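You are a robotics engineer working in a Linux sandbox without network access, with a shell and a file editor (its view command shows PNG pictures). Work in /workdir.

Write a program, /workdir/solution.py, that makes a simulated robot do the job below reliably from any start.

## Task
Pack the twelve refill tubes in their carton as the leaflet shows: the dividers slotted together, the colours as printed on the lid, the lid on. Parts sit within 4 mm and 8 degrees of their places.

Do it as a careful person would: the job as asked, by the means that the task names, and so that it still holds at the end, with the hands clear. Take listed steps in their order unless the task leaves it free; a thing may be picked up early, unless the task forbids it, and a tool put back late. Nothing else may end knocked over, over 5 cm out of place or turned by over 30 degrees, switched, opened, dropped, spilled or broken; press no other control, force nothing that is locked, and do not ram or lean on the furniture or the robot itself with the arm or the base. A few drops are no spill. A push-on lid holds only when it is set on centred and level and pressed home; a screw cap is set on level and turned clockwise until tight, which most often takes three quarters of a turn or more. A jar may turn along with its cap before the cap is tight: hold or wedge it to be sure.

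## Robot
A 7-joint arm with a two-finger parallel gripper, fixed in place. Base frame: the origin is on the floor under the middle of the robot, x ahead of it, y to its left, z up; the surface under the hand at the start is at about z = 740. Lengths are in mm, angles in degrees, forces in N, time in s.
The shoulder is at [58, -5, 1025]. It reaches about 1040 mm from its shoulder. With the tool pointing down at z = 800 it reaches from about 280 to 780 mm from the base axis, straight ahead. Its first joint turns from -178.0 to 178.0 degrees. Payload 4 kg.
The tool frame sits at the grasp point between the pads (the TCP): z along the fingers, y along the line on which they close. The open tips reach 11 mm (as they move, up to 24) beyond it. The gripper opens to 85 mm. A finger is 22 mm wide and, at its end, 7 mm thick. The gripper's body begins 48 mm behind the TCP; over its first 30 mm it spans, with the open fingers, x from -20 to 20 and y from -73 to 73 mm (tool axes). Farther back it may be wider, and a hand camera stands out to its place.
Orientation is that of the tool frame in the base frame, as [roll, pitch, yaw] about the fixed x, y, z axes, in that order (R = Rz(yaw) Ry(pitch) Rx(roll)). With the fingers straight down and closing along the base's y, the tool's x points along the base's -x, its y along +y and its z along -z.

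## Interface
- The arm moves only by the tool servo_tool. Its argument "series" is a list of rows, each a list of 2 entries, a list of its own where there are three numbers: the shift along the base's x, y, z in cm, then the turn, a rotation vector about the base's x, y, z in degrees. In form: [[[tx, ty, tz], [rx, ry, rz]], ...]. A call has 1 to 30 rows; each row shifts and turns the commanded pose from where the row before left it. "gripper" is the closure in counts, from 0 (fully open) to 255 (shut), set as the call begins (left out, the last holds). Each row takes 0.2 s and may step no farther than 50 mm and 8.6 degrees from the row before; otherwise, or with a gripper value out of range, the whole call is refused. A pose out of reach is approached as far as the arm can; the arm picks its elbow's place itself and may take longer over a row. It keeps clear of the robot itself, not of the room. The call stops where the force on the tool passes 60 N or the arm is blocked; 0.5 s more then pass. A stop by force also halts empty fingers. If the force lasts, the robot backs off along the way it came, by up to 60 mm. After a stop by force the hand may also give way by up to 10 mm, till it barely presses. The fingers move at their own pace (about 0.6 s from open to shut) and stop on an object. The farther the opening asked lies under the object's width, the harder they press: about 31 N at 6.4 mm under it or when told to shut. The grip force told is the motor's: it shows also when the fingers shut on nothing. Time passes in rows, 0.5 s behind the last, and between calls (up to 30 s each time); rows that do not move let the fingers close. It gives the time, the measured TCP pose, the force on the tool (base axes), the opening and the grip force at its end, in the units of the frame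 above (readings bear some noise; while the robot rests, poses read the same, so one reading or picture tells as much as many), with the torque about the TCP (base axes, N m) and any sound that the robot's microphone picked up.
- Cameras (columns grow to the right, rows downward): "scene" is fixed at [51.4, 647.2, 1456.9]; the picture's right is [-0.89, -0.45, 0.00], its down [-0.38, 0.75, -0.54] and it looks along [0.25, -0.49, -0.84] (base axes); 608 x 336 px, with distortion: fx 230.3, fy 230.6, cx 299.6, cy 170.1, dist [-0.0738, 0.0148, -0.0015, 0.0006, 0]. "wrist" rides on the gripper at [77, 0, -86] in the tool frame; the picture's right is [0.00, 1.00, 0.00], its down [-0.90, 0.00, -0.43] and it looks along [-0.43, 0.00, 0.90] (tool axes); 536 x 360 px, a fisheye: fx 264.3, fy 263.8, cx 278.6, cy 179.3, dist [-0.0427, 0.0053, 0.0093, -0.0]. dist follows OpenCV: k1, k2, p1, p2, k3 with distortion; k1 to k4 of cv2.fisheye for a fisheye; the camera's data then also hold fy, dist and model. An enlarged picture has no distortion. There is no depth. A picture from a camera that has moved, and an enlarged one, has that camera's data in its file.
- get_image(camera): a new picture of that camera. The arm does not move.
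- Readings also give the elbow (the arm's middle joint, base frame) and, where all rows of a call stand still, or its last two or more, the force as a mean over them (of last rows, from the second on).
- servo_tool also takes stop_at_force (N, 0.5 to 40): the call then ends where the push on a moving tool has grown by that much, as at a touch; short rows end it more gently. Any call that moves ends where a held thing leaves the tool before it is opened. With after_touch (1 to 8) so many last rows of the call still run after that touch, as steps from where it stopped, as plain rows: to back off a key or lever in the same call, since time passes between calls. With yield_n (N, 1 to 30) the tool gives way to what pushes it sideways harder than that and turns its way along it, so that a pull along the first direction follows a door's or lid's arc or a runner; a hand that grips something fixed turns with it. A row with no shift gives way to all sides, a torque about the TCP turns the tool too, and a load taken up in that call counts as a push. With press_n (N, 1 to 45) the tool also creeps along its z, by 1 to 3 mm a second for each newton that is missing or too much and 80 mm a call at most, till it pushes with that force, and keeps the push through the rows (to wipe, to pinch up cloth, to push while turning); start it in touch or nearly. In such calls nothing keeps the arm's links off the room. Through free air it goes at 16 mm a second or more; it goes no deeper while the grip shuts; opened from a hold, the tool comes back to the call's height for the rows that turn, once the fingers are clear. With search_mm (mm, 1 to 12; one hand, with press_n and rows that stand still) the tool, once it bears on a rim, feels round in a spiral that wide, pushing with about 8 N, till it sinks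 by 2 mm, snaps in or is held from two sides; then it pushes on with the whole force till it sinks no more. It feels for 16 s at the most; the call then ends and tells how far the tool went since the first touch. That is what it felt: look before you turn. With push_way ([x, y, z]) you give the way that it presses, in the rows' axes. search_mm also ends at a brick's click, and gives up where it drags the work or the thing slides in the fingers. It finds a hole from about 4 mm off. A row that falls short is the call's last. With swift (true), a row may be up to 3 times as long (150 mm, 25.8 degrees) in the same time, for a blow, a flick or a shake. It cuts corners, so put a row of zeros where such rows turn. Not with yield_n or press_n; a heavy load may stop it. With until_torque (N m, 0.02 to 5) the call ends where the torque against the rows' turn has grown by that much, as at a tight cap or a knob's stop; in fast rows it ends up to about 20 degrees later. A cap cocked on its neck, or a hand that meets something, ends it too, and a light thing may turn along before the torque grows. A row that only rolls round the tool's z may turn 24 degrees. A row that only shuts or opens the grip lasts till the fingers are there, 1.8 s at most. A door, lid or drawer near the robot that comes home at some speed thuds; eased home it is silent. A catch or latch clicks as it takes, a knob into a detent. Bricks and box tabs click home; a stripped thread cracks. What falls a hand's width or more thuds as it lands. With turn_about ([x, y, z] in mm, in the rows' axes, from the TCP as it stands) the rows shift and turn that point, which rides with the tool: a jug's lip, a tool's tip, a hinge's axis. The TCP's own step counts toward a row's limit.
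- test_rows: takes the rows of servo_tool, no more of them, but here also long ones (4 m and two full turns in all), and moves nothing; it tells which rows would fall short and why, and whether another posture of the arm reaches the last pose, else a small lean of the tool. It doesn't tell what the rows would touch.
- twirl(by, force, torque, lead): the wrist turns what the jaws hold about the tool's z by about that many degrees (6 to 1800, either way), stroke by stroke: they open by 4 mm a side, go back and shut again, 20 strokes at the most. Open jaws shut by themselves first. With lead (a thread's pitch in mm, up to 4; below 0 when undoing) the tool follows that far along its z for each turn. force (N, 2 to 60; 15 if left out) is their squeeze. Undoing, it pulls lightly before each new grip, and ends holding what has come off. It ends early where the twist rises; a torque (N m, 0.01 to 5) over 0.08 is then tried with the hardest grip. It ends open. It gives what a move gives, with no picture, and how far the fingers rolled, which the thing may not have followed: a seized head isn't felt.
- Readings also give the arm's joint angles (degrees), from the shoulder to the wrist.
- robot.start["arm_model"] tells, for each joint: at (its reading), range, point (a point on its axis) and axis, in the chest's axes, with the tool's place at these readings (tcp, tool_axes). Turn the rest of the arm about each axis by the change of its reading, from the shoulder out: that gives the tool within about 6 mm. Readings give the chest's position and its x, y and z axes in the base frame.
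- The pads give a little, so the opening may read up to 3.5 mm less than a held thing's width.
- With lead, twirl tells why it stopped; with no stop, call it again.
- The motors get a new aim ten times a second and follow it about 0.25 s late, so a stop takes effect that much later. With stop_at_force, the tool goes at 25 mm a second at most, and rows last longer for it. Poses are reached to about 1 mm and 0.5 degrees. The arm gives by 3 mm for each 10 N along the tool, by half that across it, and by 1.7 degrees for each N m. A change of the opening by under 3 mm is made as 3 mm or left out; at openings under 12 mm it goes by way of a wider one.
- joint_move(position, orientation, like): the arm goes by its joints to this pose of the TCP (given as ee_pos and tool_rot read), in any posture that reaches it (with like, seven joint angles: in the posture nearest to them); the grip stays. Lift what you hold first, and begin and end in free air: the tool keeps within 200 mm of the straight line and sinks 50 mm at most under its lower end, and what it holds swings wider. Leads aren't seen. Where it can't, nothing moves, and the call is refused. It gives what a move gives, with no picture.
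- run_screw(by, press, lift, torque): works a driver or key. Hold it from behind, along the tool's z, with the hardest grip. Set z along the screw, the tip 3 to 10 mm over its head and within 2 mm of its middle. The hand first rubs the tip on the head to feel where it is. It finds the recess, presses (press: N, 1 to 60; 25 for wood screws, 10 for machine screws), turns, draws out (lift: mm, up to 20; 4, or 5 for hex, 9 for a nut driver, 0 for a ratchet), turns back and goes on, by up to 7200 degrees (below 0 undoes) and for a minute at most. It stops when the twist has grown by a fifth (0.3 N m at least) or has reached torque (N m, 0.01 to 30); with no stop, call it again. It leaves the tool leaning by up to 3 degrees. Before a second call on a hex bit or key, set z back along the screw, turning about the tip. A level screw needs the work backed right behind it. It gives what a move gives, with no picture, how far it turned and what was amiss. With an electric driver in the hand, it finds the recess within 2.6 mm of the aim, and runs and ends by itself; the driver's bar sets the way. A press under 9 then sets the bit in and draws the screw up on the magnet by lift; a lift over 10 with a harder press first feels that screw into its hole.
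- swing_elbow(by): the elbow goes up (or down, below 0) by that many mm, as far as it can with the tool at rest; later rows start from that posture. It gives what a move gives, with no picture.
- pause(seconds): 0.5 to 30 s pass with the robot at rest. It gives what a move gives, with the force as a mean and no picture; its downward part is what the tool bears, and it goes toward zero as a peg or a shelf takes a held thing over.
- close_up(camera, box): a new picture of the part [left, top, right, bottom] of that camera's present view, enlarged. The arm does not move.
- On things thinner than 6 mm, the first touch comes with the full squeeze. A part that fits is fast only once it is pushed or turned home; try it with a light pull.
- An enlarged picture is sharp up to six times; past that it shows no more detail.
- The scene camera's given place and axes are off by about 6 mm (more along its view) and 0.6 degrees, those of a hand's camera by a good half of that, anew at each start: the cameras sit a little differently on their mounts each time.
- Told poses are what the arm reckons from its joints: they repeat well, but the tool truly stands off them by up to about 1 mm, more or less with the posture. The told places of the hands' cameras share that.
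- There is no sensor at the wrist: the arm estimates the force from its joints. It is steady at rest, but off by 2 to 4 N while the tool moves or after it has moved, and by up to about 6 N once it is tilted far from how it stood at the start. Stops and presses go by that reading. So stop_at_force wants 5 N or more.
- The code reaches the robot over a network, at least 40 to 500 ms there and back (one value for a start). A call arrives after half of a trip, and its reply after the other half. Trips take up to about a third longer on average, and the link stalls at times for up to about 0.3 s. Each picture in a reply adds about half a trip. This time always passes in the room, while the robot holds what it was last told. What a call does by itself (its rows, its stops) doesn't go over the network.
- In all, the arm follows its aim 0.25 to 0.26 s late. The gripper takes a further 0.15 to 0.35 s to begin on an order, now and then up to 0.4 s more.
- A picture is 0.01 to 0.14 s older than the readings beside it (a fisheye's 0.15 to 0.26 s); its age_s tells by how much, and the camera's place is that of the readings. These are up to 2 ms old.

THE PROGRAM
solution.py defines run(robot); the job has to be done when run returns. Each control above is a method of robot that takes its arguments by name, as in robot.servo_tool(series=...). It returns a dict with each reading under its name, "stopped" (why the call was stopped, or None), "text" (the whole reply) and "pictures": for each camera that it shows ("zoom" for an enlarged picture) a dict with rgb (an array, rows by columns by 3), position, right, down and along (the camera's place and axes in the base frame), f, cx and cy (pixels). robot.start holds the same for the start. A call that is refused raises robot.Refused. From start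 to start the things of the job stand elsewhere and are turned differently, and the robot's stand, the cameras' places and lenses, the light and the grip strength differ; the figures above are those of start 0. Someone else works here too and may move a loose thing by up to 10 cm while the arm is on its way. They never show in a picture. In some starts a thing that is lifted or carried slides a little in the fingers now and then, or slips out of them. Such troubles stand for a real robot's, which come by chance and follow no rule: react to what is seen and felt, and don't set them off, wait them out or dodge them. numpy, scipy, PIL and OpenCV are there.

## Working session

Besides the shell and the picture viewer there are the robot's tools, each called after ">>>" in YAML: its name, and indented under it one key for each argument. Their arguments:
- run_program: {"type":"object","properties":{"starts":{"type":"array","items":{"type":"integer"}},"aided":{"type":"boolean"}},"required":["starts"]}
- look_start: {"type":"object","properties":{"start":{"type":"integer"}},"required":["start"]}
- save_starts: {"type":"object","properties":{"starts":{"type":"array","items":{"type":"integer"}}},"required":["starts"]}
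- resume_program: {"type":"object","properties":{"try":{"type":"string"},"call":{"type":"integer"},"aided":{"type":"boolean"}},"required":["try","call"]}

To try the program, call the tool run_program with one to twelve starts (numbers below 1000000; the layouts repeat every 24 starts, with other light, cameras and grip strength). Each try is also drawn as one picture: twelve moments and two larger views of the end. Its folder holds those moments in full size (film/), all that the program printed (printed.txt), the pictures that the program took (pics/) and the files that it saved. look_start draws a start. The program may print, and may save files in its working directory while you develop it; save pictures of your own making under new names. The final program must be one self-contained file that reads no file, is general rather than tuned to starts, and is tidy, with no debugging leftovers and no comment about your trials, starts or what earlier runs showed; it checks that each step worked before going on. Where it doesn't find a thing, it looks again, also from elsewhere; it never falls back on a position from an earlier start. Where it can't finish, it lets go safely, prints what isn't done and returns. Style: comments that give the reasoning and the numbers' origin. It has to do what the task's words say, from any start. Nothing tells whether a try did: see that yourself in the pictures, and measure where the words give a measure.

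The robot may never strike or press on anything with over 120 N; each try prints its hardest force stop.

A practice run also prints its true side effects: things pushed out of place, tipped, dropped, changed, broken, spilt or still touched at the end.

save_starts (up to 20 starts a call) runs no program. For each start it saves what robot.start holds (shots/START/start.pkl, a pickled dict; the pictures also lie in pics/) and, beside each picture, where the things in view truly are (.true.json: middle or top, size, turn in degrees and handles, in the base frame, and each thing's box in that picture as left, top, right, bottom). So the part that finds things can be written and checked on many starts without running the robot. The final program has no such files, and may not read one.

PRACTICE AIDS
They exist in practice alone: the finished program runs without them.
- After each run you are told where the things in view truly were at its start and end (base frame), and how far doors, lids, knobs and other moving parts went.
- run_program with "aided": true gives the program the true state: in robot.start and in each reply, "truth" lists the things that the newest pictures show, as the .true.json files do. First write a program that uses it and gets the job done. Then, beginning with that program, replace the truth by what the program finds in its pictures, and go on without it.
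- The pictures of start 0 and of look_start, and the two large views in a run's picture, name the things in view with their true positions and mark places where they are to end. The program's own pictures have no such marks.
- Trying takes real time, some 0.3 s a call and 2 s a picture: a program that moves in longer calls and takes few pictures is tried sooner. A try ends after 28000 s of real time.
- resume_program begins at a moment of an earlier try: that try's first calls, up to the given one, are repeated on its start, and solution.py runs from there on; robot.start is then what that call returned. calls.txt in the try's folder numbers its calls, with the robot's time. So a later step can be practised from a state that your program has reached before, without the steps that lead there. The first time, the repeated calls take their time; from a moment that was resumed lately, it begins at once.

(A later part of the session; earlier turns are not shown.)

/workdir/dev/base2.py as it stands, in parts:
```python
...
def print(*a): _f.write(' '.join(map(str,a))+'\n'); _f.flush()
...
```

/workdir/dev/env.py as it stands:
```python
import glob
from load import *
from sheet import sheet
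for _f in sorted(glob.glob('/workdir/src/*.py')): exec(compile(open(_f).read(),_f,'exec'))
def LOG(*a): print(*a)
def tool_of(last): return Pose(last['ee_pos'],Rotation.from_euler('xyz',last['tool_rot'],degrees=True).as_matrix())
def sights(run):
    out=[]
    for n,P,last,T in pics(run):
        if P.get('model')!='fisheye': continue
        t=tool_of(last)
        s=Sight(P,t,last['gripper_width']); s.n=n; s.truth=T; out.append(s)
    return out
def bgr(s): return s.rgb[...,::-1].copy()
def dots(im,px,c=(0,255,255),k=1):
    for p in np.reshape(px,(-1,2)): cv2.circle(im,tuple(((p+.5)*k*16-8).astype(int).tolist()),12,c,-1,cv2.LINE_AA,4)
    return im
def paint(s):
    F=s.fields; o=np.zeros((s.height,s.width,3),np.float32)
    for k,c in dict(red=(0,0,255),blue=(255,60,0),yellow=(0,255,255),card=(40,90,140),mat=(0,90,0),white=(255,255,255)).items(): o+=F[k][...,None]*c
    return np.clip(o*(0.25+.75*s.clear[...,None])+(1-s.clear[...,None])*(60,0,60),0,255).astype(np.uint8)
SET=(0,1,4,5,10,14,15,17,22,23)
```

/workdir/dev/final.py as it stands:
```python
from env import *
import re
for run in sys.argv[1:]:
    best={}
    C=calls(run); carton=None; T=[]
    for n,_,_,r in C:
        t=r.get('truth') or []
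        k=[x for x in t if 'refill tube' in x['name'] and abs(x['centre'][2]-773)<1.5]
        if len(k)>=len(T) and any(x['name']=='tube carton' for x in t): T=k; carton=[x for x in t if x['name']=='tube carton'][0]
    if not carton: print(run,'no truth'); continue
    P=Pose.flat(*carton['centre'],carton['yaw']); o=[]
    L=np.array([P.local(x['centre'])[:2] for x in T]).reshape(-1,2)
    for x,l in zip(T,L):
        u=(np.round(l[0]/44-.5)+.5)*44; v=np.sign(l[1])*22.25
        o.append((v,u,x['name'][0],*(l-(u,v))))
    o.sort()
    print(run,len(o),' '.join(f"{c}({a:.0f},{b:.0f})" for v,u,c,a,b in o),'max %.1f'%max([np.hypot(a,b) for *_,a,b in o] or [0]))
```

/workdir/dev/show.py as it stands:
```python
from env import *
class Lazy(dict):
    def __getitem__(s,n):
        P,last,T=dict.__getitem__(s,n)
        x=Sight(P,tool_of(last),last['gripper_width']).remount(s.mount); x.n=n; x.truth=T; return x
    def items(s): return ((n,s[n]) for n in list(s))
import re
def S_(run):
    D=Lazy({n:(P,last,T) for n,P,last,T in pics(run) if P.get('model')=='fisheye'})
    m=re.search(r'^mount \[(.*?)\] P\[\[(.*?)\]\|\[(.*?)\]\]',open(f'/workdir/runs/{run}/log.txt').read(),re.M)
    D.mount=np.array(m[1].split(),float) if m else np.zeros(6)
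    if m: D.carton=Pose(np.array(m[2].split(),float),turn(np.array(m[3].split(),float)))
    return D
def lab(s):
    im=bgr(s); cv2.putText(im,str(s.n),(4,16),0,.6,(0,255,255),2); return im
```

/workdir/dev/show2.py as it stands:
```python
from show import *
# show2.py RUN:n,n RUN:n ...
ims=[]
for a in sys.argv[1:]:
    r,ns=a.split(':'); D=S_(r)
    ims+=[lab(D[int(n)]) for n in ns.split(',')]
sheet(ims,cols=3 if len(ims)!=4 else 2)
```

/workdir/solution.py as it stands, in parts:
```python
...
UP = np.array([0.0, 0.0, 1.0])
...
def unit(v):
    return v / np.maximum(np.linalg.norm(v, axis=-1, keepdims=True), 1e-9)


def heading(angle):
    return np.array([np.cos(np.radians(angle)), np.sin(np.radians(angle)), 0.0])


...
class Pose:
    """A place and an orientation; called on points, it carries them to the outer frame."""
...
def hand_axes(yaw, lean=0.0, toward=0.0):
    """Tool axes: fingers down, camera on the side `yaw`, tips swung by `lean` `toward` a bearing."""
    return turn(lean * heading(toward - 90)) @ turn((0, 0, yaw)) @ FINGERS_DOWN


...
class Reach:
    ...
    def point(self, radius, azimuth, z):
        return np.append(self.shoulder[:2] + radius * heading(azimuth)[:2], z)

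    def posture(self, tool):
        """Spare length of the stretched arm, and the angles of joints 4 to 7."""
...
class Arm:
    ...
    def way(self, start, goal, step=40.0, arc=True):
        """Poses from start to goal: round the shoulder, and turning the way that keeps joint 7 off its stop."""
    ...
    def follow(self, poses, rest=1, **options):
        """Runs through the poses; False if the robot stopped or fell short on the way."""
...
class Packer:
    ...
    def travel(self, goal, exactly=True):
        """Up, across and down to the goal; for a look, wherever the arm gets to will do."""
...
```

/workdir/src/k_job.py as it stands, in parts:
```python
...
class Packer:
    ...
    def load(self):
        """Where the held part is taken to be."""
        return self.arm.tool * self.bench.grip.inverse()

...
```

>>> run_program:
  starts: [1,4,6,7,8,9,20,23]
  aided: true

```text
start 1: the program ran to its end; ended at 622 s after 347 calls; force stops 0; side effects: none; picture: runs/029_start1/film.png
truly, at the start (base frame, mm): tube carton middle [350.0, 546.0, 775.0], turned -42.0 degrees; short divider middle [-45.0, 734.0, 770.0], turned 39.0 degrees; short divider middle [-24.0, 709.0, 770.0], turned 39.0 degrees; short divider middle [-4.0, 684.0, 770.0], turned 39.0 degrees; short divider middle [16.0, 660.0, 770.0], turned 39.0 degrees; short divider middle [37.0, 635.0, 770.0], turned 39.0 degrees; long divider middle [94.0, 766.0, 770.0], turned -43.0 degrees; red refill tube middle [357.0, 687.0, 770.0], turned -10.0 degrees; blue refill tube middle [642.0, 443.0, 770.0], turned 38.0 degrees; yellow refill tube middle [332.0, 420.0, 770.0], turned -151.0 degrees; yellow refill tube middle [534.0, 501.0, 770.0], turned 7.0 degrees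; red refill tube middle [698.0, 312.0, 770.0], turned -7.0 degrees; blue refill tube middle [180.0, 541.0, 770.0], turned -157.0 degrees; blue refill tube middle [234.0, 414.0, 770.0], turned 69.0 degrees; red refill tube middle [301.0, 342.0, 770.0], turned 154.0 degrees; yellow refill tube middle [621.0, 212.0, 770.0], turned -41.0 degrees
truly, at the end (base frame, mm): tube carton middle [353.0, 547.0, 775.0], turned -42.0 degrees; tube carton lid middle [353.0, 546.0, 812.0], turned -42.0 degrees; leaflet middle [489.0, 825.0, 873.0], turned -55.0 degrees; long divider holder middle [94.0, 767.0, 752.0], turned -43.0 degrees; short divider holder middle [-3.0, 683.0, 752.0], turned 39.0 degrees
Again: the red tube was not between the fingers
Packed.

start 4: the program ran to its end; ended at 668 s after 374 calls; force stops 0; side effects: none; picture: runs/029_start4/film.png
truly, at the start (base frame, mm): tube carton middle [314.0, 519.0, 775.0], turned 39.0 degrees; short divider middle [35.0, 663.0, 770.0], turned 47.0 degrees; short divider middle [58.0, 641.0, 770.0], turned 47.0 degrees; short divider middle [82.0, 620.0, 770.0], turned 47.0 degrees; short divider middle [105.0, 598.0, 770.0], turned 47.0 degrees; short divider middle [129.0, 576.0, 770.0], turned 47.0 degrees; long divider middle [133.0, 710.0, 770.0], turned -48.0 degrees; red refill tube middle [488.0, 217.0, 770.0], turned 41.0 degrees; blue refill tube middle [808.0, 396.0, 770.0], turned -51.0 degrees; yellow refill tube middle [552.0, 186.0, 770.0], turned -19.0 degrees; yellow refill tube middle [650.0, 157.0, 770.0], turned 139.0 degrees; red refill tube middle [479.0, 489.0, 770.0], turned 55.0 degrees; blue refill tube middle [452.0, 389.0, 770.0], turned -17.0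 degrees; blue refill tube middle [593.0, 245.0, 770.0], turned 35.0 degrees; red refill tube middle [572.0, 389.0, 770.0], turned -78.0 degrees; yellow refill tube middle [546.0, 275.0, 770.0], turned 143.0 degrees
truly, at the end (base frame, mm): tube carton middle [318.0, 521.0, 775.0], turned 38.0 degrees; tube carton lid middle [318.0, 521.0, 812.0], turned 38.0 degrees; short divider holder middle [84.0, 618.0, 752.0], turned 47.0 degrees; long divider holder middle [134.0, 710.0, 752.0], turned -48.0 degrees; leaflet middle [647.0, 633.0, 873.0], turned -48.0 degrees
Packed.

start 6: the program ran to its end; ended at 629 s after 342 calls; force stops 0; side effects: none; picture: runs/029_start6/film.png
truly, at the start (base frame, mm): tube carton middle [232.0, 496.0, 775.0], turned -43.0 degrees; short divider middle [-74.0, 620.0, 770.0], turned 41.0 degrees; short divider middle [-53.0, 596.0, 770.0], turned 41.0 degrees; short divider middle [-32.0, 572.0, 770.0], turned 41.0 degrees; short divider middle [-11.0, 548.0, 770.0], turned 41.0 degrees; short divider middle [10.0, 524.0, 770.0], turned 41.0 degrees; long divider middle [-6.0, 697.0, 770.0], turned -43.0 degrees; red refill tube middle [553.0, 255.0, 770.0], turned 144.0 degrees; blue refill tube middle [425.0, 306.0, 770.0], turned -40.0 degrees; yellow refill tube middle [585.0, 195.0, 770.0], turned 41.0 degrees; yellow refill tube middle [428.0, 103.0, 770.0], turned 70.0 degrees; red refill tube middle [374.0, 182.0, 770.0], turned -60.0 degrees; blue refill tube middle [103.0, 452.0, 770.0], turned 135.0 degrees; blue refill tube middle [283.0, 307.0, 770.0], turned -171.0 degrees; red refill tube middle [504.0, 215.0, 770.0], turned -25.0 degrees; yellow refill tube middle [310.0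, 598.0, 770.0], turned -152.0 degrees
truly, at the end (base frame, mm): tube carton middle [233.0, 497.0, 775.0], turned -44.0 degrees; tube carton lid middle [231.0, 497.0, 812.0], turned 136.0 degrees; leaflet middle [454.0, 700.0, 873.0], turned -51.0 degrees; short divider holder middle [-33.0, 573.0, 752.0], turned 41.0 degrees; long divider holder middle [-6.0, 697.0, 752.0], turned -43.0 degrees
Packed.

start 7: the program ran to its end; ended at 634 s after 343 calls; force stops 0; side effects: none; picture: runs/029_start7/film.png
truly, at the start (base frame, mm): tube carton middle [335.0, 497.0, 775.0], turned -56.0 degrees; short divider middle [32.0, 581.0, 770.0], turned 30.0 degrees; short divider middle [48.0, 553.0, 770.0], turned 30.0 degrees; short divider middle [64.0, 526.0, 770.0], turned 30.0 degrees; short divider middle [81.0, 498.0, 770.0], turned 30.0 degrees; short divider middle [97.0, 471.0, 770.0], turned 30.0 degrees; long divider middle [66.0, 684.0, 770.0], turned -47.0 degrees; red refill tube middle [256.0, 326.0, 770.0], turned -139.0 degrees; blue refill tube middle [617.0, 234.0, 770.0], turned -178.0 degrees; yellow refill tube middle [529.0, 277.0, 770.0], turned -167.0 degrees; yellow refill tube middle [538.0, 385.0, 770.0], turned 29.0 degrees; red refill tube middle [319.0, 211.0, 770.0], turned 108.0 degrees; blue refill tube middle [607.0, 404.0, 770.0], turned -104.0 degrees; blue refill tube middle [332.0, 327.0, 770.0], turned -69.0 degrees; red refill tube middle [445.0, 118.0, 770.0], turned 34.0 degrees; yellow refill tube middle [490.0, 556.0, 770.0], turned -48.0 degrees
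truly, at the end (base frame, mm): tube carton middle [336.0, 498.0, 775.0], turned -56.0 degrees; tube carton lid middle [335.0, 499.0, 812.0], turned 124.0 degrees; short divider holder middle [65.0, 524.0, 752.0], turned 29.0 degrees; leaflet middle [529.0, 734.0, 873.0], turned -46.0 degrees; long divider holder middle [67.0, 684.0, 752.0], turned -47.0 degrees
Packed.

start 8: the program ran to its end; ended at 877 s after 472 calls; force stops 0; side effects: none; picture: runs/029_start8/film.png
truly, at the start (base frame, mm): tube carton middle [407.0, 491.0, 775.0], turned -45.0 degrees; short divider middle [81.0, 635.0, 770.0], turned 19.0 degrees; short divider middle [91.0, 605.0, 770.0], turned 19.0 degrees; short divider middle [102.0, 575.0, 770.0], turned 19.0 degrees; short divider middle [113.0, 545.0, 770.0], turned 19.0 degrees; short divider middle [123.0, 515.0, 770.0], turned 19.0 degrees; long divider middle [184.0, 671.0, 770.0], turned -48.0 degrees; red refill tube middle [505.0, 546.0, 770.0], turned 155.0 degrees; blue refill tube middle [504.0, 147.0, 770.0], turned 178.0 degrees; yellow refill tube middle [308.0, 419.0, 770.0], turned -172.0 degrees; yellow refill tube middle [602.0, 74.0, 770.0], turned -77.0 degrees; red refill tube middle [260.0, 377.0, 770.0], turned 58.0 degrees; blue refill tube middle [679.0, 284.0, 770.0], turned 156.0 degrees; blue refill tube middle [438.0, 301.0, 770.0], turned -49.0 degrees; red refill tube middle [586.0, 283.0, 770.0], turned 18.0 degrees; yellow refill tube middle [532.0, 234.0, 770.0], turned 8.0 degrees
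truly, at the end (base frame, mm): tube carton middle [407.0, 492.0, 775.0], turned -45.0 degrees; short divider middle [469.0, 430.0, 763.0], turned 45.0 degrees; short divider middle [438.0, 461.0, 763.0], turned 45.0 degrees; short divider middle [408.0, 492.0, 763.0], turned 45.0 degrees; short divider middle [376.0, 524.0, 763.0], turned 45.0 degrees; short divider middle [345.0, 555.0, 763.0], turned 45.0 degrees; long divider middle [408.0, 492.0, 763.0], turned -45.0 degrees; red refill tube middle [505.0, 546.0, 770.0], turned 155.0 degrees; blue refill tube middle [232.0, 488.0, 770.0], turned -132.0 degrees; yellow refill tube middle [308.0, 419.0, 770.0], turned -172.0 degrees; yellow refill tube middle [408.0, 524.0, 773.0], turned -51.0 degrees; red refill tube middle [500.0, 430.0, 773.0], turned 122.0 degrees; blue refill tube middle [470.0, 462.0, 773.0], turned 140.0 degrees; blue refill tube middle [192.0, 388.0, 770.0], turned -11.0 degrees; red refill tube middle [586.0, 283.0, 770.0], turned 18.0 degrees; yellow refill tube middle [532.0, 234.0, 770.0], turned 8.0 degrees
Again: the arm did not get through: out of reach
Again: the arm did not get through: out of reach
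Again: the arm did not get through: out of reach
Again: the arm did not get through: out of reach
Again: the arm did not get through: out of reach
Again: the arm did not get through: out of reach
Again: the arm did not get through: out of reach
Again: the arm did not get through: out of reach
Again: the arm did not get through: out of reach
Again: the arm did not get through: out of reach
Again: the arm did not get through: out of reach
Again: the arm did not get through: out of reach
Stopped: a blue tube would not go in
Not packed: red tube, red tube, blue tube, blue tube, blue tube, yellow tube, yellow tube, lid

start 9: the program ran to its end; ended at 16 s after 9 calls; force stops 0; side effects: none; picture: runs/029_start9/film.png
truly, at the start (base frame, mm): tube carton middle [446.0, 541.0, 775.0], turned -50.0 degrees; short divider middle [81.0, 624.0, 770.0], turned 68.0 degrees; short divider middle [110.0, 613.0, 770.0], turned 68.0 degrees; short divider middle [140.0, 601.0, 770.0], turned 68.0 degrees; short divider middle [170.0, 589.0, 770.0], turned 68.0 degrees; short divider middle [200.0, 577.0, 770.0], turned 68.0 degrees; long divider middle [204.0, 704.0, 770.0], turned -39.0 degrees; red refill tube middle [659.0, 211.0, 770.0], turned -43.0 degrees; blue refill tube middle [652.0, 322.0, 770.0], turned 125.0 degrees; yellow refill tube middle [659.0, 422.0, 770.0], turned 164.0 degrees; yellow refill tube middle [713.0, 253.0, 770.0], turned -100.0 degrees; red refill tube middle [395.0, 404.0, 770.0], turned 138.0 degrees; blue refill tube middle [308.0, 363.0, 770.0], turned -62.0 degrees; blue refill tube middle [540.0, 328.0, 770.0], turned -38.0 degrees; red refill tube middle [562.0, 130.0, 770.0], turned 16.0 degrees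; yellow refill tube middle [422.0, 275.0, 770.0], turned -98.0 degrees
truly, at the end (base frame, mm): tube carton middle [446.0, 541.0, 775.0], turned -50.0 degrees; short divider middle [81.0, 624.0, 770.0], turned 68.0 degrees; short divider middle [110.0, 613.0, 770.0], turned 68.0 degrees; short divider middle [140.0, 601.0, 770.0], turned 68.0 degrees; short divider middle [170.0, 589.0, 770.0], turned 68.0 degrees; short divider middle [200.0, 577.0, 770.0], turned 68.0 degrees; long divider middle [204.0, 704.0, 770.0], turned -39.0 degrees; red refill tube middle [659.0, 211.0, 770.0], turned -43.0 degrees; blue refill tube middle [652.0, 322.0, 770.0], turned 125.0 degrees; yellow refill tube middle [659.0, 422.0, 770.0], turned 164.0 degrees; yellow refill tube middle [713.0, 253.0, 770.0], turned -100.0 degrees; red refill tube middle [395.0, 404.0, 770.0], turned 138.0 degrees; blue refill tube middle [308.0, 363.0, 770.0], turned -62.0 degrees; blue refill tube middle [540.0, 328.0, 770.0], turned -38.0 degrees; red refill tube middle [562.0, 130.0, 770.0], turned 16.0 degrees; yellow refill tube middle [422.0, 275.0, 770.0], turned -98.0 degrees
Stopped: the arm did not get through: stopped in row 2: the arm was blocked (arm near the robot's body); the commanded pose is now the measured one
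Not packed: short divider, short divider, short divider, short divider, short divider, long divider, red tube, red tube, red tube, red tube, blue tube, blue tube, blue tube, blue tube, yellow tube, yellow tube, yellow tube, yellow tube, lid

start 20: the program ran to its end; ended at 698 s after 337 calls; force stops 0; side effects: none; picture: runs/029_start20/film.png
truly, at the start (base frame, mm): tube carton middle [240.0, 388.0, 775.0], turned -126.0 degrees; short divider middle [40.0, 524.0, 770.0], turned 40.0 degrees; short divider middle [60.0, 500.0, 770.0], turned 40.0 degrees; short divider middle [81.0, 475.0, 770.0], turned 40.0 degrees; short divider middle [102.0, 451.0, 770.0], turned 40.0 degrees; short divider middle [122.0, 426.0, 770.0], turned 40.0 degrees; long divider middle [111.0, 594.0, 770.0], turned -50.0 degrees; red refill tube middle [376.0, 219.0, 770.0], turned 116.0 degrees; blue refill tube middle [452.0, 72.0, 770.0], turned 170.0 degrees; yellow refill tube middle [546.0, 261.0, 770.0], turned 90.0 degrees; yellow refill tube middle [429.0, 257.0, 770.0], turned -148.0 degrees; red refill tube middle [520.0, 343.0, 770.0], turned 32.0 degrees; blue refill tube middle [456.0, 474.0, 770.0], turned -164.0 degrees; blue refill tube middle [432.0, 143.0, 770.0], turned -85.0 degrees; red refill tube middle [575.0, 149.0, 770.0], turned -17.0 degrees; yellow refill tube middle [311.0, 297.0, 770.0], turned 82.0 degrees
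truly, at the end (base frame, mm): tube carton middle [239.0, 390.0, 775.0], turned -126.0 degrees; tube carton lid middle [238.0, 389.0, 812.0], turned -126.0 degrees; short divider holder middle [82.0, 474.0, 752.0], turned 38.0 degrees; long divider holder middle [111.0, 594.0, 752.0], turned -51.0 degrees; leaflet middle [533.0, 628.0, 873.0], turned -44.0 degrees
Packed.

start 23: the program ran to its end; ended at 612 s after 343 calls; force stops 0; side effects: none; picture: runs/029_start23/film.png
truly, at the start (base frame, mm): tube carton middle [460.0, -511.0, 775.0], turned 177.0 degrees; short divider middle [764.0, -343.0, 770.0], turned -99.0 degrees; short divider middle [732.0, -338.0, 770.0], turned -99.0 degrees; short divider middle [701.0, -333.0, 770.0], turned -99.0 degrees; short divider middle [669.0, -329.0, 770.0], turned -99.0 degrees; short divider middle [637.0, -324.0, 770.0], turned -99.0 degrees; long divider middle [759.0, -443.0, 770.0], turned 177.0 degrees; red refill tube middle [35.0, -308.0, 770.0], turned 4.0 degrees; blue refill tube middle [43.0, -496.0, 770.0], turned 25.0 degrees; yellow refill tube middle [384.0, -403.0, 770.0], turned 143.0 degrees; yellow refill tube middle [173.0, -564.0, 770.0], turned 4.0 degrees; red refill tube middle [175.0, -492.0, 770.0], turned -179.0 degrees; blue refill tube middle [215.0, -376.0, 770.0], turned -77.0 degrees; blue refill tube middle [280.0, -454.0, 770.0], turned -63.0 degrees; red refill tube middle [115.0, -410.0, 770.0], turned 66.0 degrees; yellow refill tube middle [554.0, -294.0, 770.0], turned -33.0 degrees
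truly, at the end (base frame, mm): tube carton middle [460.0, -512.0, 775.0], turned 177.0 degrees; tube carton lid middle [461.0, -512.0, 812.0], turned 177.0 degrees; leaflet middle [405.0, -765.0, 873.0], turned 178.0 degrees; short divider holder middle [703.0, -333.0, 752.0], turned -99.0 degrees; long divider holder middle [759.0, -443.0, 752.0], turned 177.0 degrees
Packed.
```

```bash
cd /workdir; cut -c1-300 runs/029_start9/log.txt | head -14; grep -n -m1 -B14 -A3 'did not get' runs/029_start8/log.txt | cut -c1-290; cd dev; python3 final.py 029_start{1,4,6,7,20,23}
```

```text
  #1 servo 23  t5 374.5 349.4 1059.4 | -179 -19 47 F -3 1 -1 w 85.2 g0 q 72 9 29 98 -7 54 6 
  #2 get_image wrist
search carton P[[443.6 536.4 740. ]|[  0.   0. 130.]] 0.79
  fit carton [ 1.86 -1.78  0.  ] [0.  0.  0.2] [43 43 24  0] [43 43 24 24] True
  #3 servo 6  t8 280.6 310.0 1060.4 | 179 0 54 F -1 0 -1 w 85.2 g0 q 78 10 29 93 -4 77 5 
  #4 get_image wrist
  #5 servo 9  t10 153.4 368.1 1059.5 | 179 0 76 F 0 0 -1 w 85.2 g0 q 89 10 16 93 -2 77 3 stops so far: 1 | stopped in row 6: the arm was blocked (arm near the robot's body); the commanded pose is now the measured one
  #6 servo 6  t12 83.5 378.8 1059.8 | 179 0 86 F -1 0 -1 w 85.2 g0 q 82 10 -4 92 1 77 -1 stops so far: 2 | stopped in row 5: the arm was blocked (arm near the robot's body); the commanded pose is now the measured one
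  #7 servo 3  t13 77.7 379.1 1059.7 | 179 0 87 F 0 0 -1 w 85.2 g0 q 82 10 -5 92 1 77 -1 stops so far: 3 | stopped in row 2: the arm was blocked (arm near the robot's body); the commanded pose is now the measured one
PRINT Stopped: the arm did not get through: stopped in row 2: the arm was blocked (arm near the robot's body); the commanded pose is now the measured one
  #8 servo 4  t15 77.7 378.8 1080.1 | 179 0 87 F 0 -1 0 w 85.2 g0 q 82 9 -5 89 1 81 -1 stops so far: 3
  #9 servo 3  t16 77.3 379.3 1119.8 | 179 0 87 F -1 0 0 w 85.2 g0 q 70 10 -20 82 3 88 -3 stops so far: 3
PRINT Not packed: short divider, short divider, short divider, short divider, short divider, long divider, red tube, red tube, red tube, red tube, blue tube, blue tube, blue tube, blue tube, yellow tube, yellow tube, yellow tube, yellow tube, lid
real 14.9 cpu 1.8
395-  fit yellow tube [ 1.4  -0.15  0.  ] [0. 0. 0.] [21 15 14] [21 16 14] True
396-  fit blue tube [0. 0. 0.] [0. 0. 0.] [20 16 14] [20 16 14] True
397-  #209 servo 2  t406 504.0 146.8 859.8 | 180 0 20 F 1 0 1 w 47.6 g0 q 7 34 -15 97 -168 -49 171 
398-  #210 servo 18 stop=8 t410 502.3 145.1 796.3 | 180 0 20 F 0 -1 3 w 47.6 g0 q -5 45 -37 100 -143 -46 150 
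399-  #211 get_image wrist
400-  fit blue tube [0.45 0.01 0.  ] [0. 0. 0.] [16 14 11] [16 16 11] True
401-  #212 servo 1 grip=255 t412 502.3 145.1 796.5 | 180 0 20 F 0 -1 3 w 31.6 g28 q -5 45 -37 100 -143 -46 150 
402-  #213 servo 10  t415 502.1 145.2 898.1 | 180 0 20 F 0 0 -1 w 31.6 g27 q -12 40 -50 94 -145 -62 152 
403-  #214 servo 18  t418 472.0 391.7 898.4 | -180 0 83 F 0 0 0 w 31.6 g28 q 16 83 -112 70 -89 -113 175 out of reach, approached as far as the arm can: row 10 (row 10: joint 7 at its end (1 is at the shoulder); sho
404-  #215 swing 0 by=300 t419 471.9 391.5 899.0 | -180 0 83 F 0 0 -1 w 31.6 g28 q 16 82 -111 70 -90 -112 175 out of reach, approached as far as the arm can: row 1
405-  #216 servo 9  t420 471.3 392.8 898.8 | -180 0 83 F 0 1 0 w 31.6 g27 q 16 83 -112 70 -88 -113 175 out of reach, approached as far as the arm can: row 1 (row 1: joint 7 at its end (1 is at the shoulder); short
406-  #217 swing 0 by=300 t421 471.4 392.6 898.7 | -180 0 83 F 0 1 0 w 31.6 g28 q 16 83 -111 70 -89 -112 175 out of reach, approached as far as the arm can: row 1
407-  #218 servo 9  t422 471.4 392.7 898.5 | 180 0 84 F 0 1 0 w 31.6 g27 q 16 83 -111 70 -89 -112 175 out of reach, approached as far as the arm can: row 1 (row 1: joint 7 at its end (1 is at the shoulder); short
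408-  #219 swing 0 by=300 t423 471.4 392.7 898.5 | 180 0 84 F 0 1 0 w 31.6 g27 q 16 83 -111 70 -89 -112 175 out of reach, approached as far as the arm can: row 1
409:PRINT Again: the arm did not get through: out of reach
410-SET DOWN blue tube P[[230.6 487.  771. ]|[ 0.  0. 50.]] 0.00
411-  #220 servo 9  t426 230.2 485.8 898.3 | -179 0 69 F 1 0 0 w 31.6 g28 q 35 73 -97 83 -106 -98 128 
412-  #221 swing 0 by=300 t429 230.3 485.8 898.1 | -179 0 70 F 0 0 -1 w 31.6 g27 q 61 36 -14 84 -170 -59 171 out of reach, approached as far as the arm can: row 1
029_start1 9 r(-1,2) b(-0,0) y(-1,0) b(0,1) r(1,-0) y(-0,1) y(0,1) b(-1,-0) r(2,0) max 2.0
029_start4 9 r(-1,0) y(-0,-1) y(1,-1) r(0,-0) b(-0,-1) b(-1,-0) y(-2,0) b(0,-1) r(1,-2) max 2.4
029_start6 9 r(-1,0) b(-0,-1) y(0,1) r(0,-0) b(-0,1) b(-1,-1) r(1,-1) y(-1,0) y(-2,1) max 2.3
029_start7 9 r(0,1) b(1,1) y(-0,-0) r(1,1) b(0,-1) y(1,0) y(-1,1) b(-0,-0) r(0,-0) max 1.5
029_start20 9 r(-0,-1) y(0,-1) r(-0,-0) b(0,1) b(1,0) r(1,-0) y(-0,-0) y(0,0) b(1,0) max 1.3
029_start23 9 r(-0,1) b(0,-0) y(-1,1) y(-1,-1) r(-1,1) b(1,-3) b(1,0) y(-0,-0) r(0,-0) max 3.3
```

View /workdir/runs/029_start9/film.png

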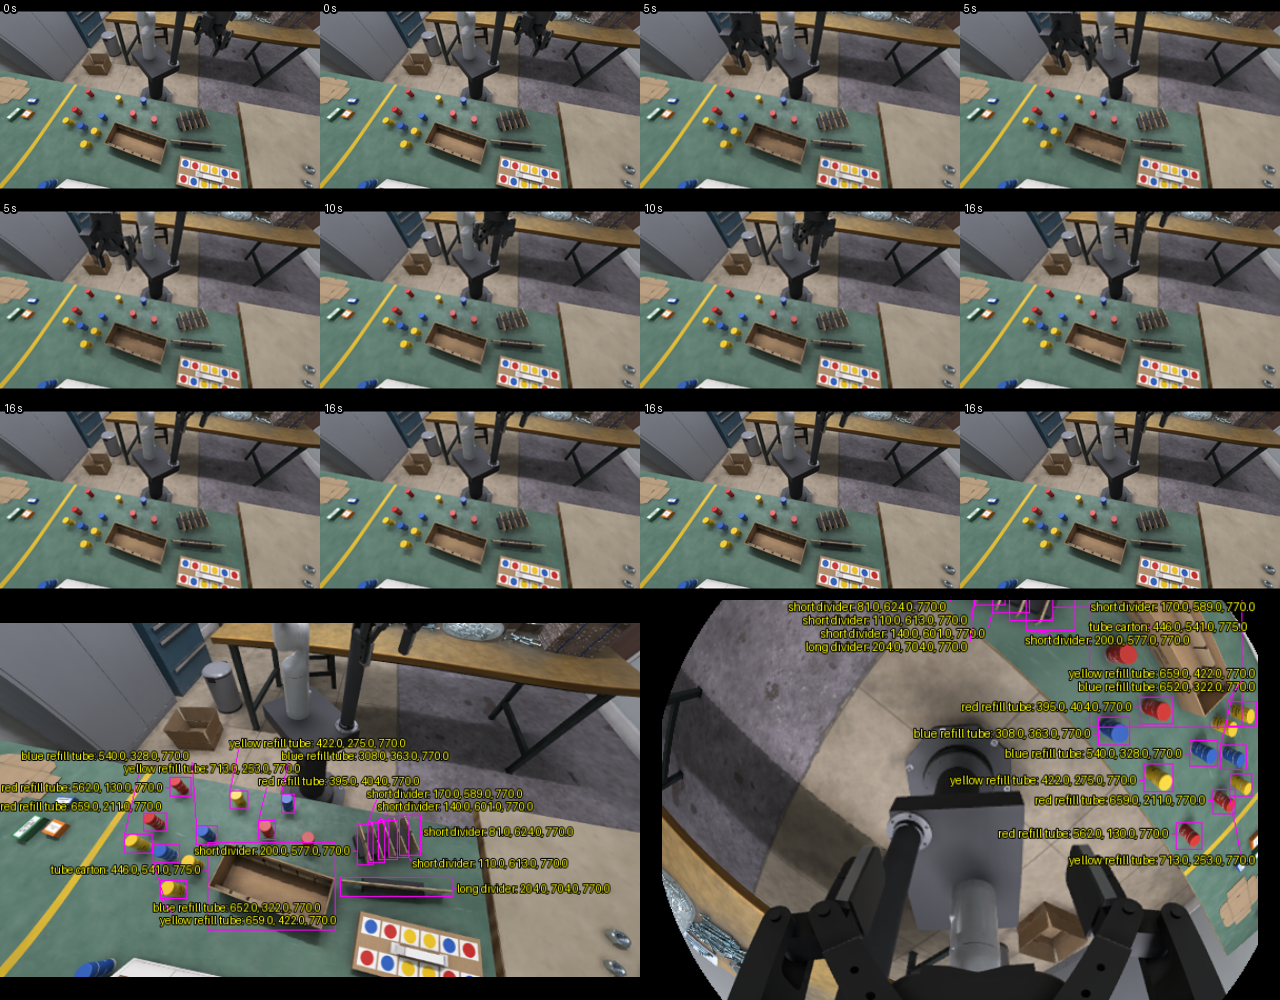

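```bash
cd /workdir; awk '/ q /{for(i=1;i<=NF;i++) if($i=="q"){ if($(i+6)<0){print NR; exit}}}' runs/029_start8/log.txt | while read n; do sed -n "$((n-12)),$((n+1))p" runs/029_start8/log.txt | cut -c1-220; done; grep -c 'way fault' runs/029_start*/log.txt; grep -h "robot's body" runs/0[12]*/log.txt | wc -l;  grep -l "robot's body" runs/*/log.txt; cd dev; python3 show2.py 029_start9:2,4 029_start20:4,6 029_start23:4,6
```

```text
  #187 servo 1 grip=112 t362 405.2 521.6 853.7 | -179 -10 34 F 0 -3 0 w 47.9 g0 q 64 46 11 75 -5 49 -19 
  #188 servo 18  t366 776.7 465.1 861.3 | -179 -49 79 F 0 0 0 w 47.9 g0 q 11 80 -47 24 1 55 68 
  #189 get_image wrist
  fit red tube [-0.58 -1.32  0.  ] [0. 0. 0.] [24 13  0] [24 13  0] True
  fit red tube [0. 0. 0.] [0. 0. 0.] [24 13  0] [24 13  0] True
  #190 servo 2  t368 776.1 463.8 861.5 | 179 -49 80 F 1 0 0 w 47.9 g0 q 10 80 -47 26 1 54 68 
  #191 servo 20 stop=8 t373 776.1 463.5 787.8 | -179 -49 79 F -1 -1 1 w 47.9 g0 q 10 86 -48 27 1 49 72 
  #192 get_image wrist
  fit red tube [ 0.24 -0.32  0.  ] [0. 0. 0.] [19 12  0] [19 13  0] True
  #193 servo 1 grip=255 t375 776.2 463.4 788.3 | -179 -49 79 F -1 -1 1 w 31.6 g27 q 10 86 -48 27 1 49 72 
  #194 servo 10  t378 775.4 463.4 890.5 | -179 -49 79 F 1 -1 0 w 31.6 g27 q 11 77 -46 26 0 56 66 
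way fault [30.4, 7.3, 4.9, 6.0, 7.2]
  #195 servo 23  t384 359.5 559.0 890.1 | -179 -50 -15 F -2 -3 0 w 31.6 g27 q 76 58 -16 63 -116 -83 55 
  #196 get_image wrist
runs/029_start1/log.txt:1
runs/029_start20/log.txt:0
runs/029_start23/log.txt:0
runs/029_start4/log.txt:0
runs/029_start6/log.txt:0
runs/029_start7/log.txt:2
runs/029_start8/log.txt:1
runs/029_start9/log.txt:0
8
runs/024_start20/log.txt
runs/029_start9/log.txt
```

View /workdir/tmp/a.png

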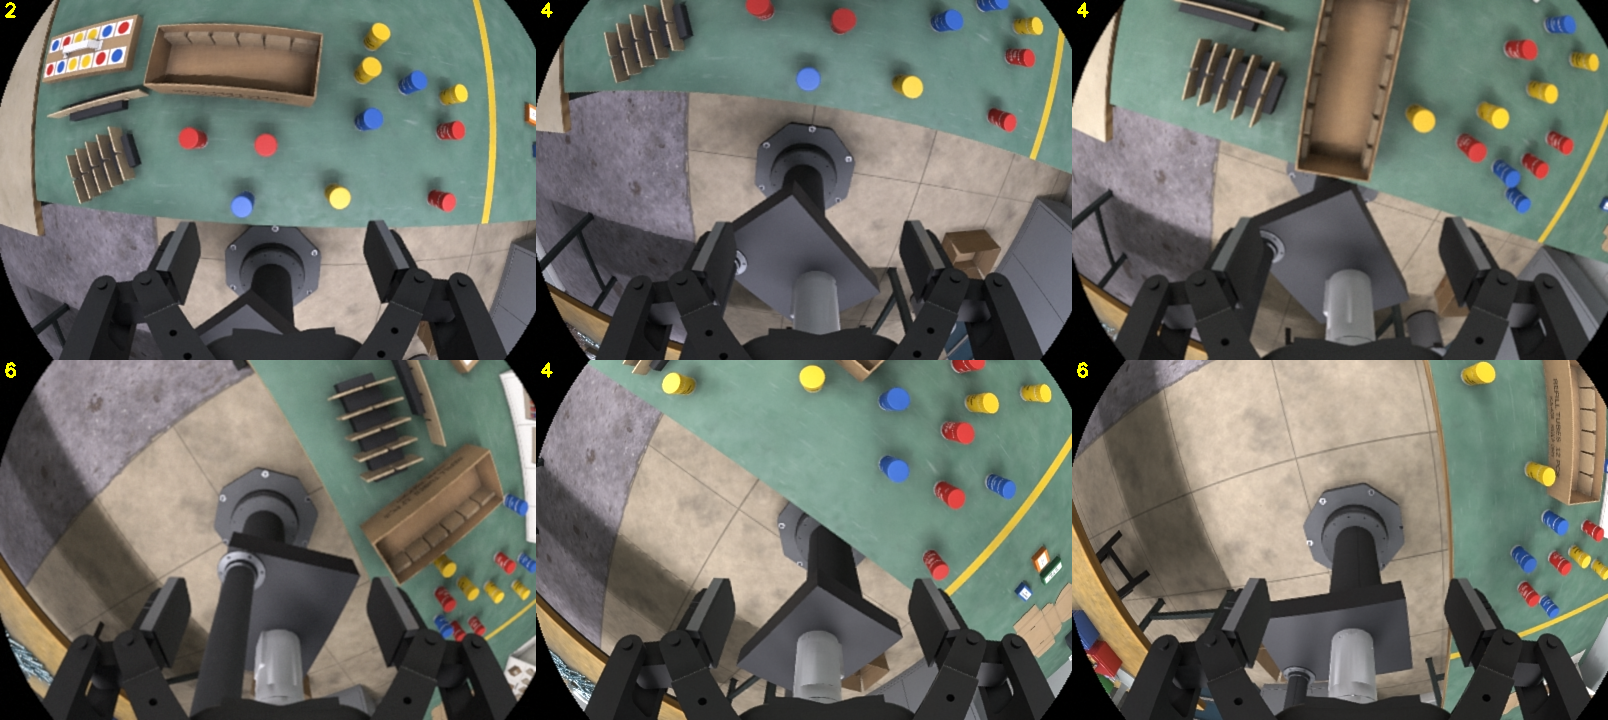

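```bash
cd /workdir; cat > exp/body.py <<'E'

def run(robot):
    side = np.sign(robot.start['pictures']['scene']['position'][1])
    out = []
    for p, toward in (((620, -150 * side, 1250), 118 * side), ((700, 200 * side, 1300), 150 * side), ((350, -350 * side, 1300), 100 * side)):
        z = heading(toward) * np.cos(0.1) - UP * np.sin(0.1); x = unit(-UP + z * (z @ UP)); R = np.column_stack([x, np.cross(z, x), z])
        try:
            r = robot.joint_move(position=list(map(float, p)), orientation=Rotation.from_matrix(R).as_euler('xyz', degrees=True).tolist())
            out.append((r['ee_pos'], r['tool_rot'], robot.get_image(camera='wrist')['pictures']['wrist']))
        except robot.Refused as e: print(str(e)[:100])
    import pickle; pickle.dump(out, open('o.pkl', 'wb'))
E
cat src/*.py exp/body.py | sed '/^ *LOG(/d; s/^\( *\)if .*: LOG(.*$//' > solution.py
```

```text
(no output)
```

>>> run_program:
  starts: [9,20]
  aided: true

```text
start 9: the program ran to its end; ended at 0 s after 3 calls; force stops 0; side effects: none; picture: runs/030_start9/film.png
truly, at the start (base frame, mm): tube carton middle [446.0, 541.0, 775.0], turned -50.0 degrees; short divider middle [81.0, 624.0, 770.0], turned 68.0 degrees; short divider middle [110.0, 613.0, 770.0], turned 68.0 degrees; short divider middle [140.0, 601.0, 770.0], turned 68.0 degrees; short divider middle [170.0, 589.0, 770.0], turned 68.0 degrees; short divider middle [200.0, 577.0, 770.0], turned 68.0 degrees; long divider middle [204.0, 704.0, 770.0], turned -39.0 degrees; red refill tube middle [659.0, 211.0, 770.0], turned -43.0 degrees; blue refill tube middle [652.0, 322.0, 770.0], turned 125.0 degrees; yellow refill tube middle [659.0, 422.0, 770.0], turned 164.0 degrees; yellow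 refill tube middle [713.0, 253.0, 770.0], turned -100.0 degrees; red refill tube middle [395.0, 404.0, 770.0], turned 138.0 degrees; blue refill tube middle [308.0, 363.0, 770.0], turned -62.0 degrees; blue refill tube middle [540.0, 328.0, 770.0], turned -38.0 degrees; red refill tube middle [562.0, 130.0, 770.0], turned 16.0 degrees; yellow refill tube middle [422.0, 275.0, 770.0], turned -98.0 degrees
truly, at the end (base frame, mm): tube carton middle [446.0, 541.0, 775.0], turned -50.0 degrees; short divider middle [81.0, 624.0, 770.0], turned 68.0 degrees; short divider middle [110.0, 613.0, 770.0], turned 68.0 degrees; short divider middle [140.0, 601.0, 770.0], turned 68.0 degrees; short divider middle [170.0, 589.0, 770.0], turned 68.0 degrees; short divider middle [200.0, 577.0, 770.0], turned 68.0 degrees; long divider middle [204.0, 704.0, 770.0], turned -39.0 degrees; red refill tube middle [659.0, 211.0, 770.0], turned -43.0 degrees; blue refill tube middle [652.0, 322.0, 770.0], turned 125.0 degrees; yellow refill tube middle [659.0, 422.0, 770.0], turned 164.0 degrees; yellow refill tube middle [713.0, 253.0, 770.0], turned -100.0 degrees; red refill tube middle [395.0, 404.0, 770.0], turned 138.0 degrees; blue refill tube middle [308.0, 363.0, 770.0], turned -62.0 degrees; blue refill tube middle [540.0, 328.0, 770.0], turned -38.0 degrees; red refill tube middle [562.0, 130.0, 770.0], turned 16.0 degrees; yellow refill tube middle [422.0, 275.0, 770.0], turned -98.0 degrees
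it found no way there; nothing moved
it found no way there; nothing moved
it found no way there; nothing moved

start 20: the program ran to its end; ended at 1 s after 3 calls; force stops 0; side effects: none; picture: runs/030_start20/film.png
truly, at the start (base frame, mm): tube carton middle [240.0, 388.0, 775.0], turned -126.0 degrees; short divider middle [40.0, 524.0, 770.0], turned 40.0 degrees; short divider middle [60.0, 500.0, 770.0], turned 40.0 degrees; short divider middle [81.0, 475.0, 770.0], turned 40.0 degrees; short divider middle [102.0, 451.0, 770.0], turned 40.0 degrees; short divider middle [122.0, 426.0, 770.0], turned 40.0 degrees; long divider middle [111.0, 594.0, 770.0], turned -50.0 degrees; red refill tube middle [376.0, 219.0, 770.0], turned 116.0 degrees; blue refill tube middle [452.0, 72.0, 770.0], turned 170.0 degrees; yellow refill tube middle [546.0, 261.0, 770.0], turned 90.0 degrees; yellow refill tube middle [429.0, 257.0, 770.0], turned -148.0 degrees; red refill tube middle [520.0, 343.0, 770.0], turned 32.0 degrees; blue refill tube middle [456.0, 474.0, 770.0], turned -164.0 degrees; blue refill tube middle [432.0, 143.0, 770.0], turned -85.0 degrees; red refill tube middle [575.0, 149.0, 770.0], turned -17.0 degrees; yellow refill tube middle [311.0, 297.0, 770.0], turned 82.0 degrees
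truly, at the end (base frame, mm): tube carton middle [240.0, 388.0, 775.0], turned -126.0 degrees; short divider middle [40.0, 524.0, 770.0], turned 40.0 degrees; short divider middle [60.0, 500.0, 770.0], turned 40.0 degrees; short divider middle [81.0, 475.0, 770.0], turned 40.0 degrees; short divider middle [102.0, 451.0, 770.0], turned 40.0 degrees; short divider middle [122.0, 426.0, 770.0], turned 40.0 degrees; long divider middle [111.0, 594.0, 770.0], turned -50.0 degrees; red refill tube middle [376.0, 219.0, 770.0], turned 116.0 degrees; blue refill tube middle [452.0, 72.0, 770.0], turned 170.0 degrees; yellow refill tube middle [546.0, 261.0, 770.0], turned 90.0 degrees; yellow refill tube middle [429.0, 257.0, 770.0], turned -148.0 degrees; red refill tube middle [520.0, 343.0, 770.0], turned 32.0 degrees; blue refill tube middle [456.0, 474.0, 770.0], turned -164.0 degrees; blue refill tube middle [432.0, 143.0, 770.0], turned -85.0 degrees; red refill tube middle [575.0, 149.0, 770.0], turned -17.0 degrees; yellow refill tube middle [311.0, 297.0, 770.0], turned 82.0 degrees
it found no way there; nothing moved
it found no way there; nothing moved
it found no way there; nothing moved
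```

```bash
cd /workdir; python3 - <<'E'
import pickle,cv2,numpy as np
rows=[]
for s in (9,20):
    o=pickle.load(open(f'runs/030_start{s}/o.pkl','rb'))
    ims=[np.asarray(P['rgb'])[::-1,::-1,::-1] for _,_,P in o]
    while len(ims)<3: ims.append(ims[0]*0)
    rows.append(np.hstack(ims))
cv2.imwrite('tmp/a.png',np.vstack(rows))
E
```

```text
Traceback (most recent call last):
  File "<stdin>", line 6, in <module>
IndexError: list index out of range
```

View /workdir/tmp/a.png

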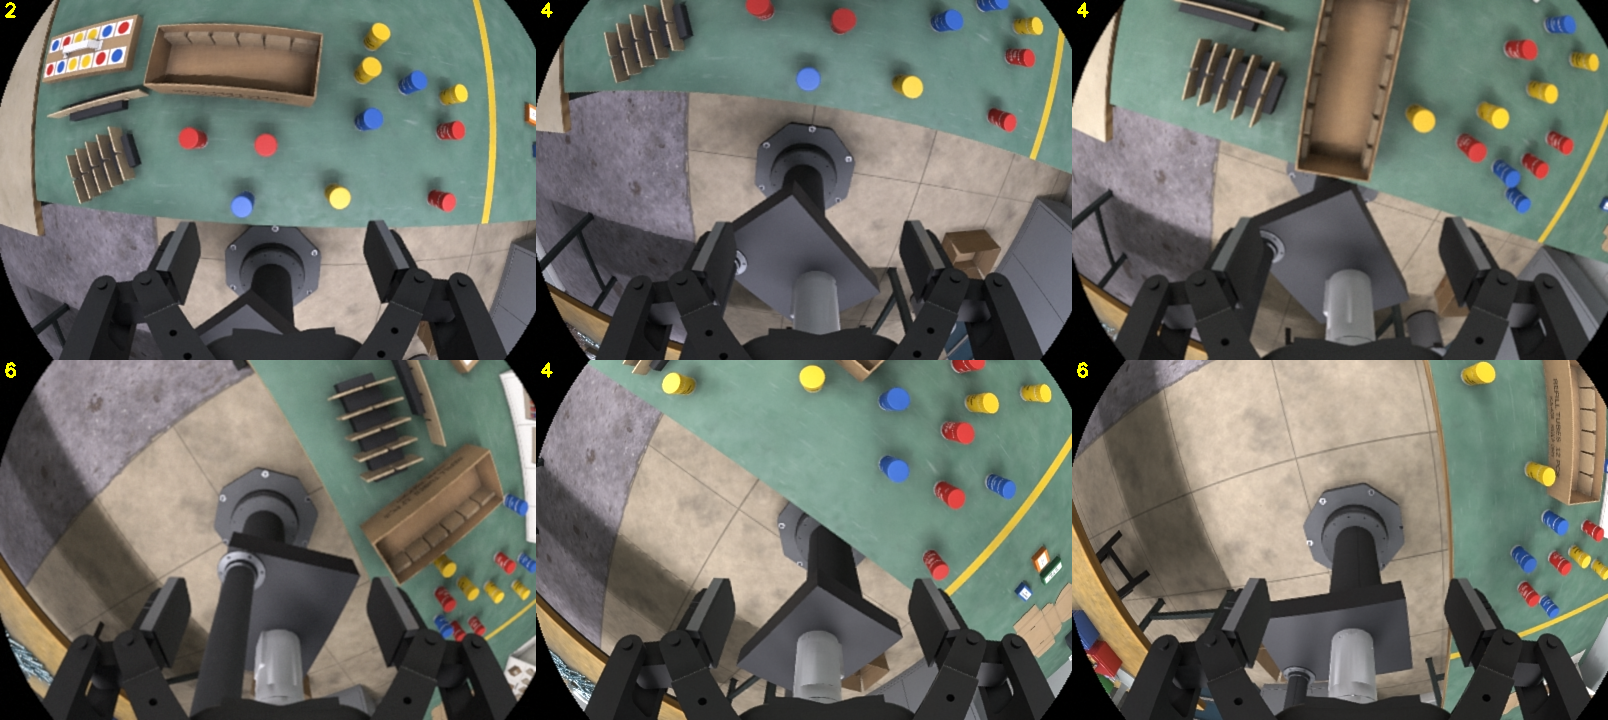

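```bash
cd /workdir; cat > exp/body.py <<'E'

def run(robot):
    k = Packer(robot); arm = k.arm; R = k.reach; out = []
    k.travel(Pose(R.point(500, 0, 1060), hand_axes(0, 10, 0)))
    for wr, az, z, toward, lean in ((480, -25, 1150, 60, 90), (480, -25, 1150, 80, 90), (420, -10, 1150, 95, 90)):
        A = hand_axes(toward + 180 - 90, lean, toward)
        goal = Pose(R.point(wr, az, z) + R.hand * A[:, 2], A)
        print(np.round(R.posture(goal)), arm.follow(arm.way(arm.tool, goal, arc=False)), np.round(arm.last['joint angles']))
        out.append((arm.last['ee_pos'], arm.last['tool_rot'], robot.get_image(camera='wrist')['pictures']['wrist']))
    import pickle; pickle.dump(out, open('o.pkl', 'wb'))
E
cat src/*.py exp/body.py | sed '/^ *LOG(/d; s/^\( *\)if .*: LOG(.*$//' > solution.py
```

```text
(no output)
```

>>> run_program:
  starts: [9]
  aided: true

```text
start 9: the program ran to its end; ended at 21 s after 8 calls; force stops 0; side effects: none; picture: runs/031_start9/film.png
truly, at the start (base frame, mm): tube carton middle [446.0, 541.0, 775.0], turned -50.0 degrees; short divider middle [81.0, 624.0, 770.0], turned 68.0 degrees; short divider middle [110.0, 613.0, 770.0], turned 68.0 degrees; short divider middle [140.0, 601.0, 770.0], turned 68.0 degrees; short divider middle [170.0, 589.0, 770.0], turned 68.0 degrees; short divider middle [200.0, 577.0, 770.0], turned 68.0 degrees; long divider middle [204.0, 704.0, 770.0], turned -39.0 degrees; red refill tube middle [659.0, 211.0, 770.0], turned -43.0 degrees; blue refill tube middle [652.0, 322.0, 770.0], turned 125.0 degrees; yellow refill tube middle [659.0, 422.0, 770.0], turned 164.0 degrees; yellow refill tube middle [713.0, 253.0, 770.0], turned -100.0 degrees; red refill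 tube middle [395.0, 404.0, 770.0], turned 138.0 degrees; blue refill tube middle [308.0, 363.0, 770.0], turned -62.0 degrees; blue refill tube middle [540.0, 328.0, 770.0], turned -38.0 degrees; red refill tube middle [562.0, 130.0, 770.0], turned 16.0 degrees; yellow refill tube middle [422.0, 275.0, 770.0], turned -98.0 degrees
truly, at the end (base frame, mm): tube carton middle [446.0, 541.0, 775.0], turned -50.0 degrees; short divider middle [81.0, 624.0, 770.0], turned 68.0 degrees; short divider middle [110.0, 613.0, 770.0], turned 68.0 degrees; short divider middle [140.0, 601.0, 770.0], turned 68.0 degrees; short divider middle [170.0, 589.0, 770.0], turned 68.0 degrees; short divider middle [200.0, 577.0, 770.0], turned 68.0 degrees; long divider middle [204.0, 704.0, 770.0], turned -39.0 degrees; red refill tube middle [659.0, 211.0, 770.0], turned -43.0 degrees; blue refill tube middle [652.0, 322.0, 770.0], turned 125.0 degrees; yellow refill tube middle [659.0, 422.0, 770.0], turned 164.0 degrees; yellow refill tube middle [713.0, 253.0, 770.0], turned -100.0 degrees; red refill tube middle [395.0, 404.0, 770.0], turned 138.0 degrees; blue refill tube middle [308.0, 363.0, 770.0], turned -62.0 degrees; blue refill tube middle [540.0, 328.0, 770.0], turned -38.0 degrees; red refill tube middle [562.0, 130.0, 770.0], turned 16.0 degrees; yellow refill tube middle [422.0, 275.0, 770.0], turned -98.0 degrees
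[ 239.   96.   93.   86. -137.] True [ -56.   97. -121.   95.   53.   39.  124.]
[ 239.   96.   80.  101. -136.] True [ -54.  101. -128.   95.   41.   56.  133.]
[ 297.  108.   79.  100. -130.] True [ -43.   99. -124.  107.   41.   47.  128.]
```

```bash
cd /workdir; python3 - <<'E'
import pickle,cv2,numpy as np
o=pickle.load(open(f'runs/031_start9/o.pkl','rb'))
print([np.round(P['down'],1) for _,_,P in o])
cv2.imwrite('tmp/a.png',np.hstack([np.rot90(np.asarray(P['rgb'])[...,::-1],1 if P['right'][2]>0 else -1) for _,_,P in o]))
E
```

```text
[array([ 0.6, -0.8, -0. ]), array([ 0.8, -0.6, -0. ]), array([ 0.9, -0.4,  0. ])]
```

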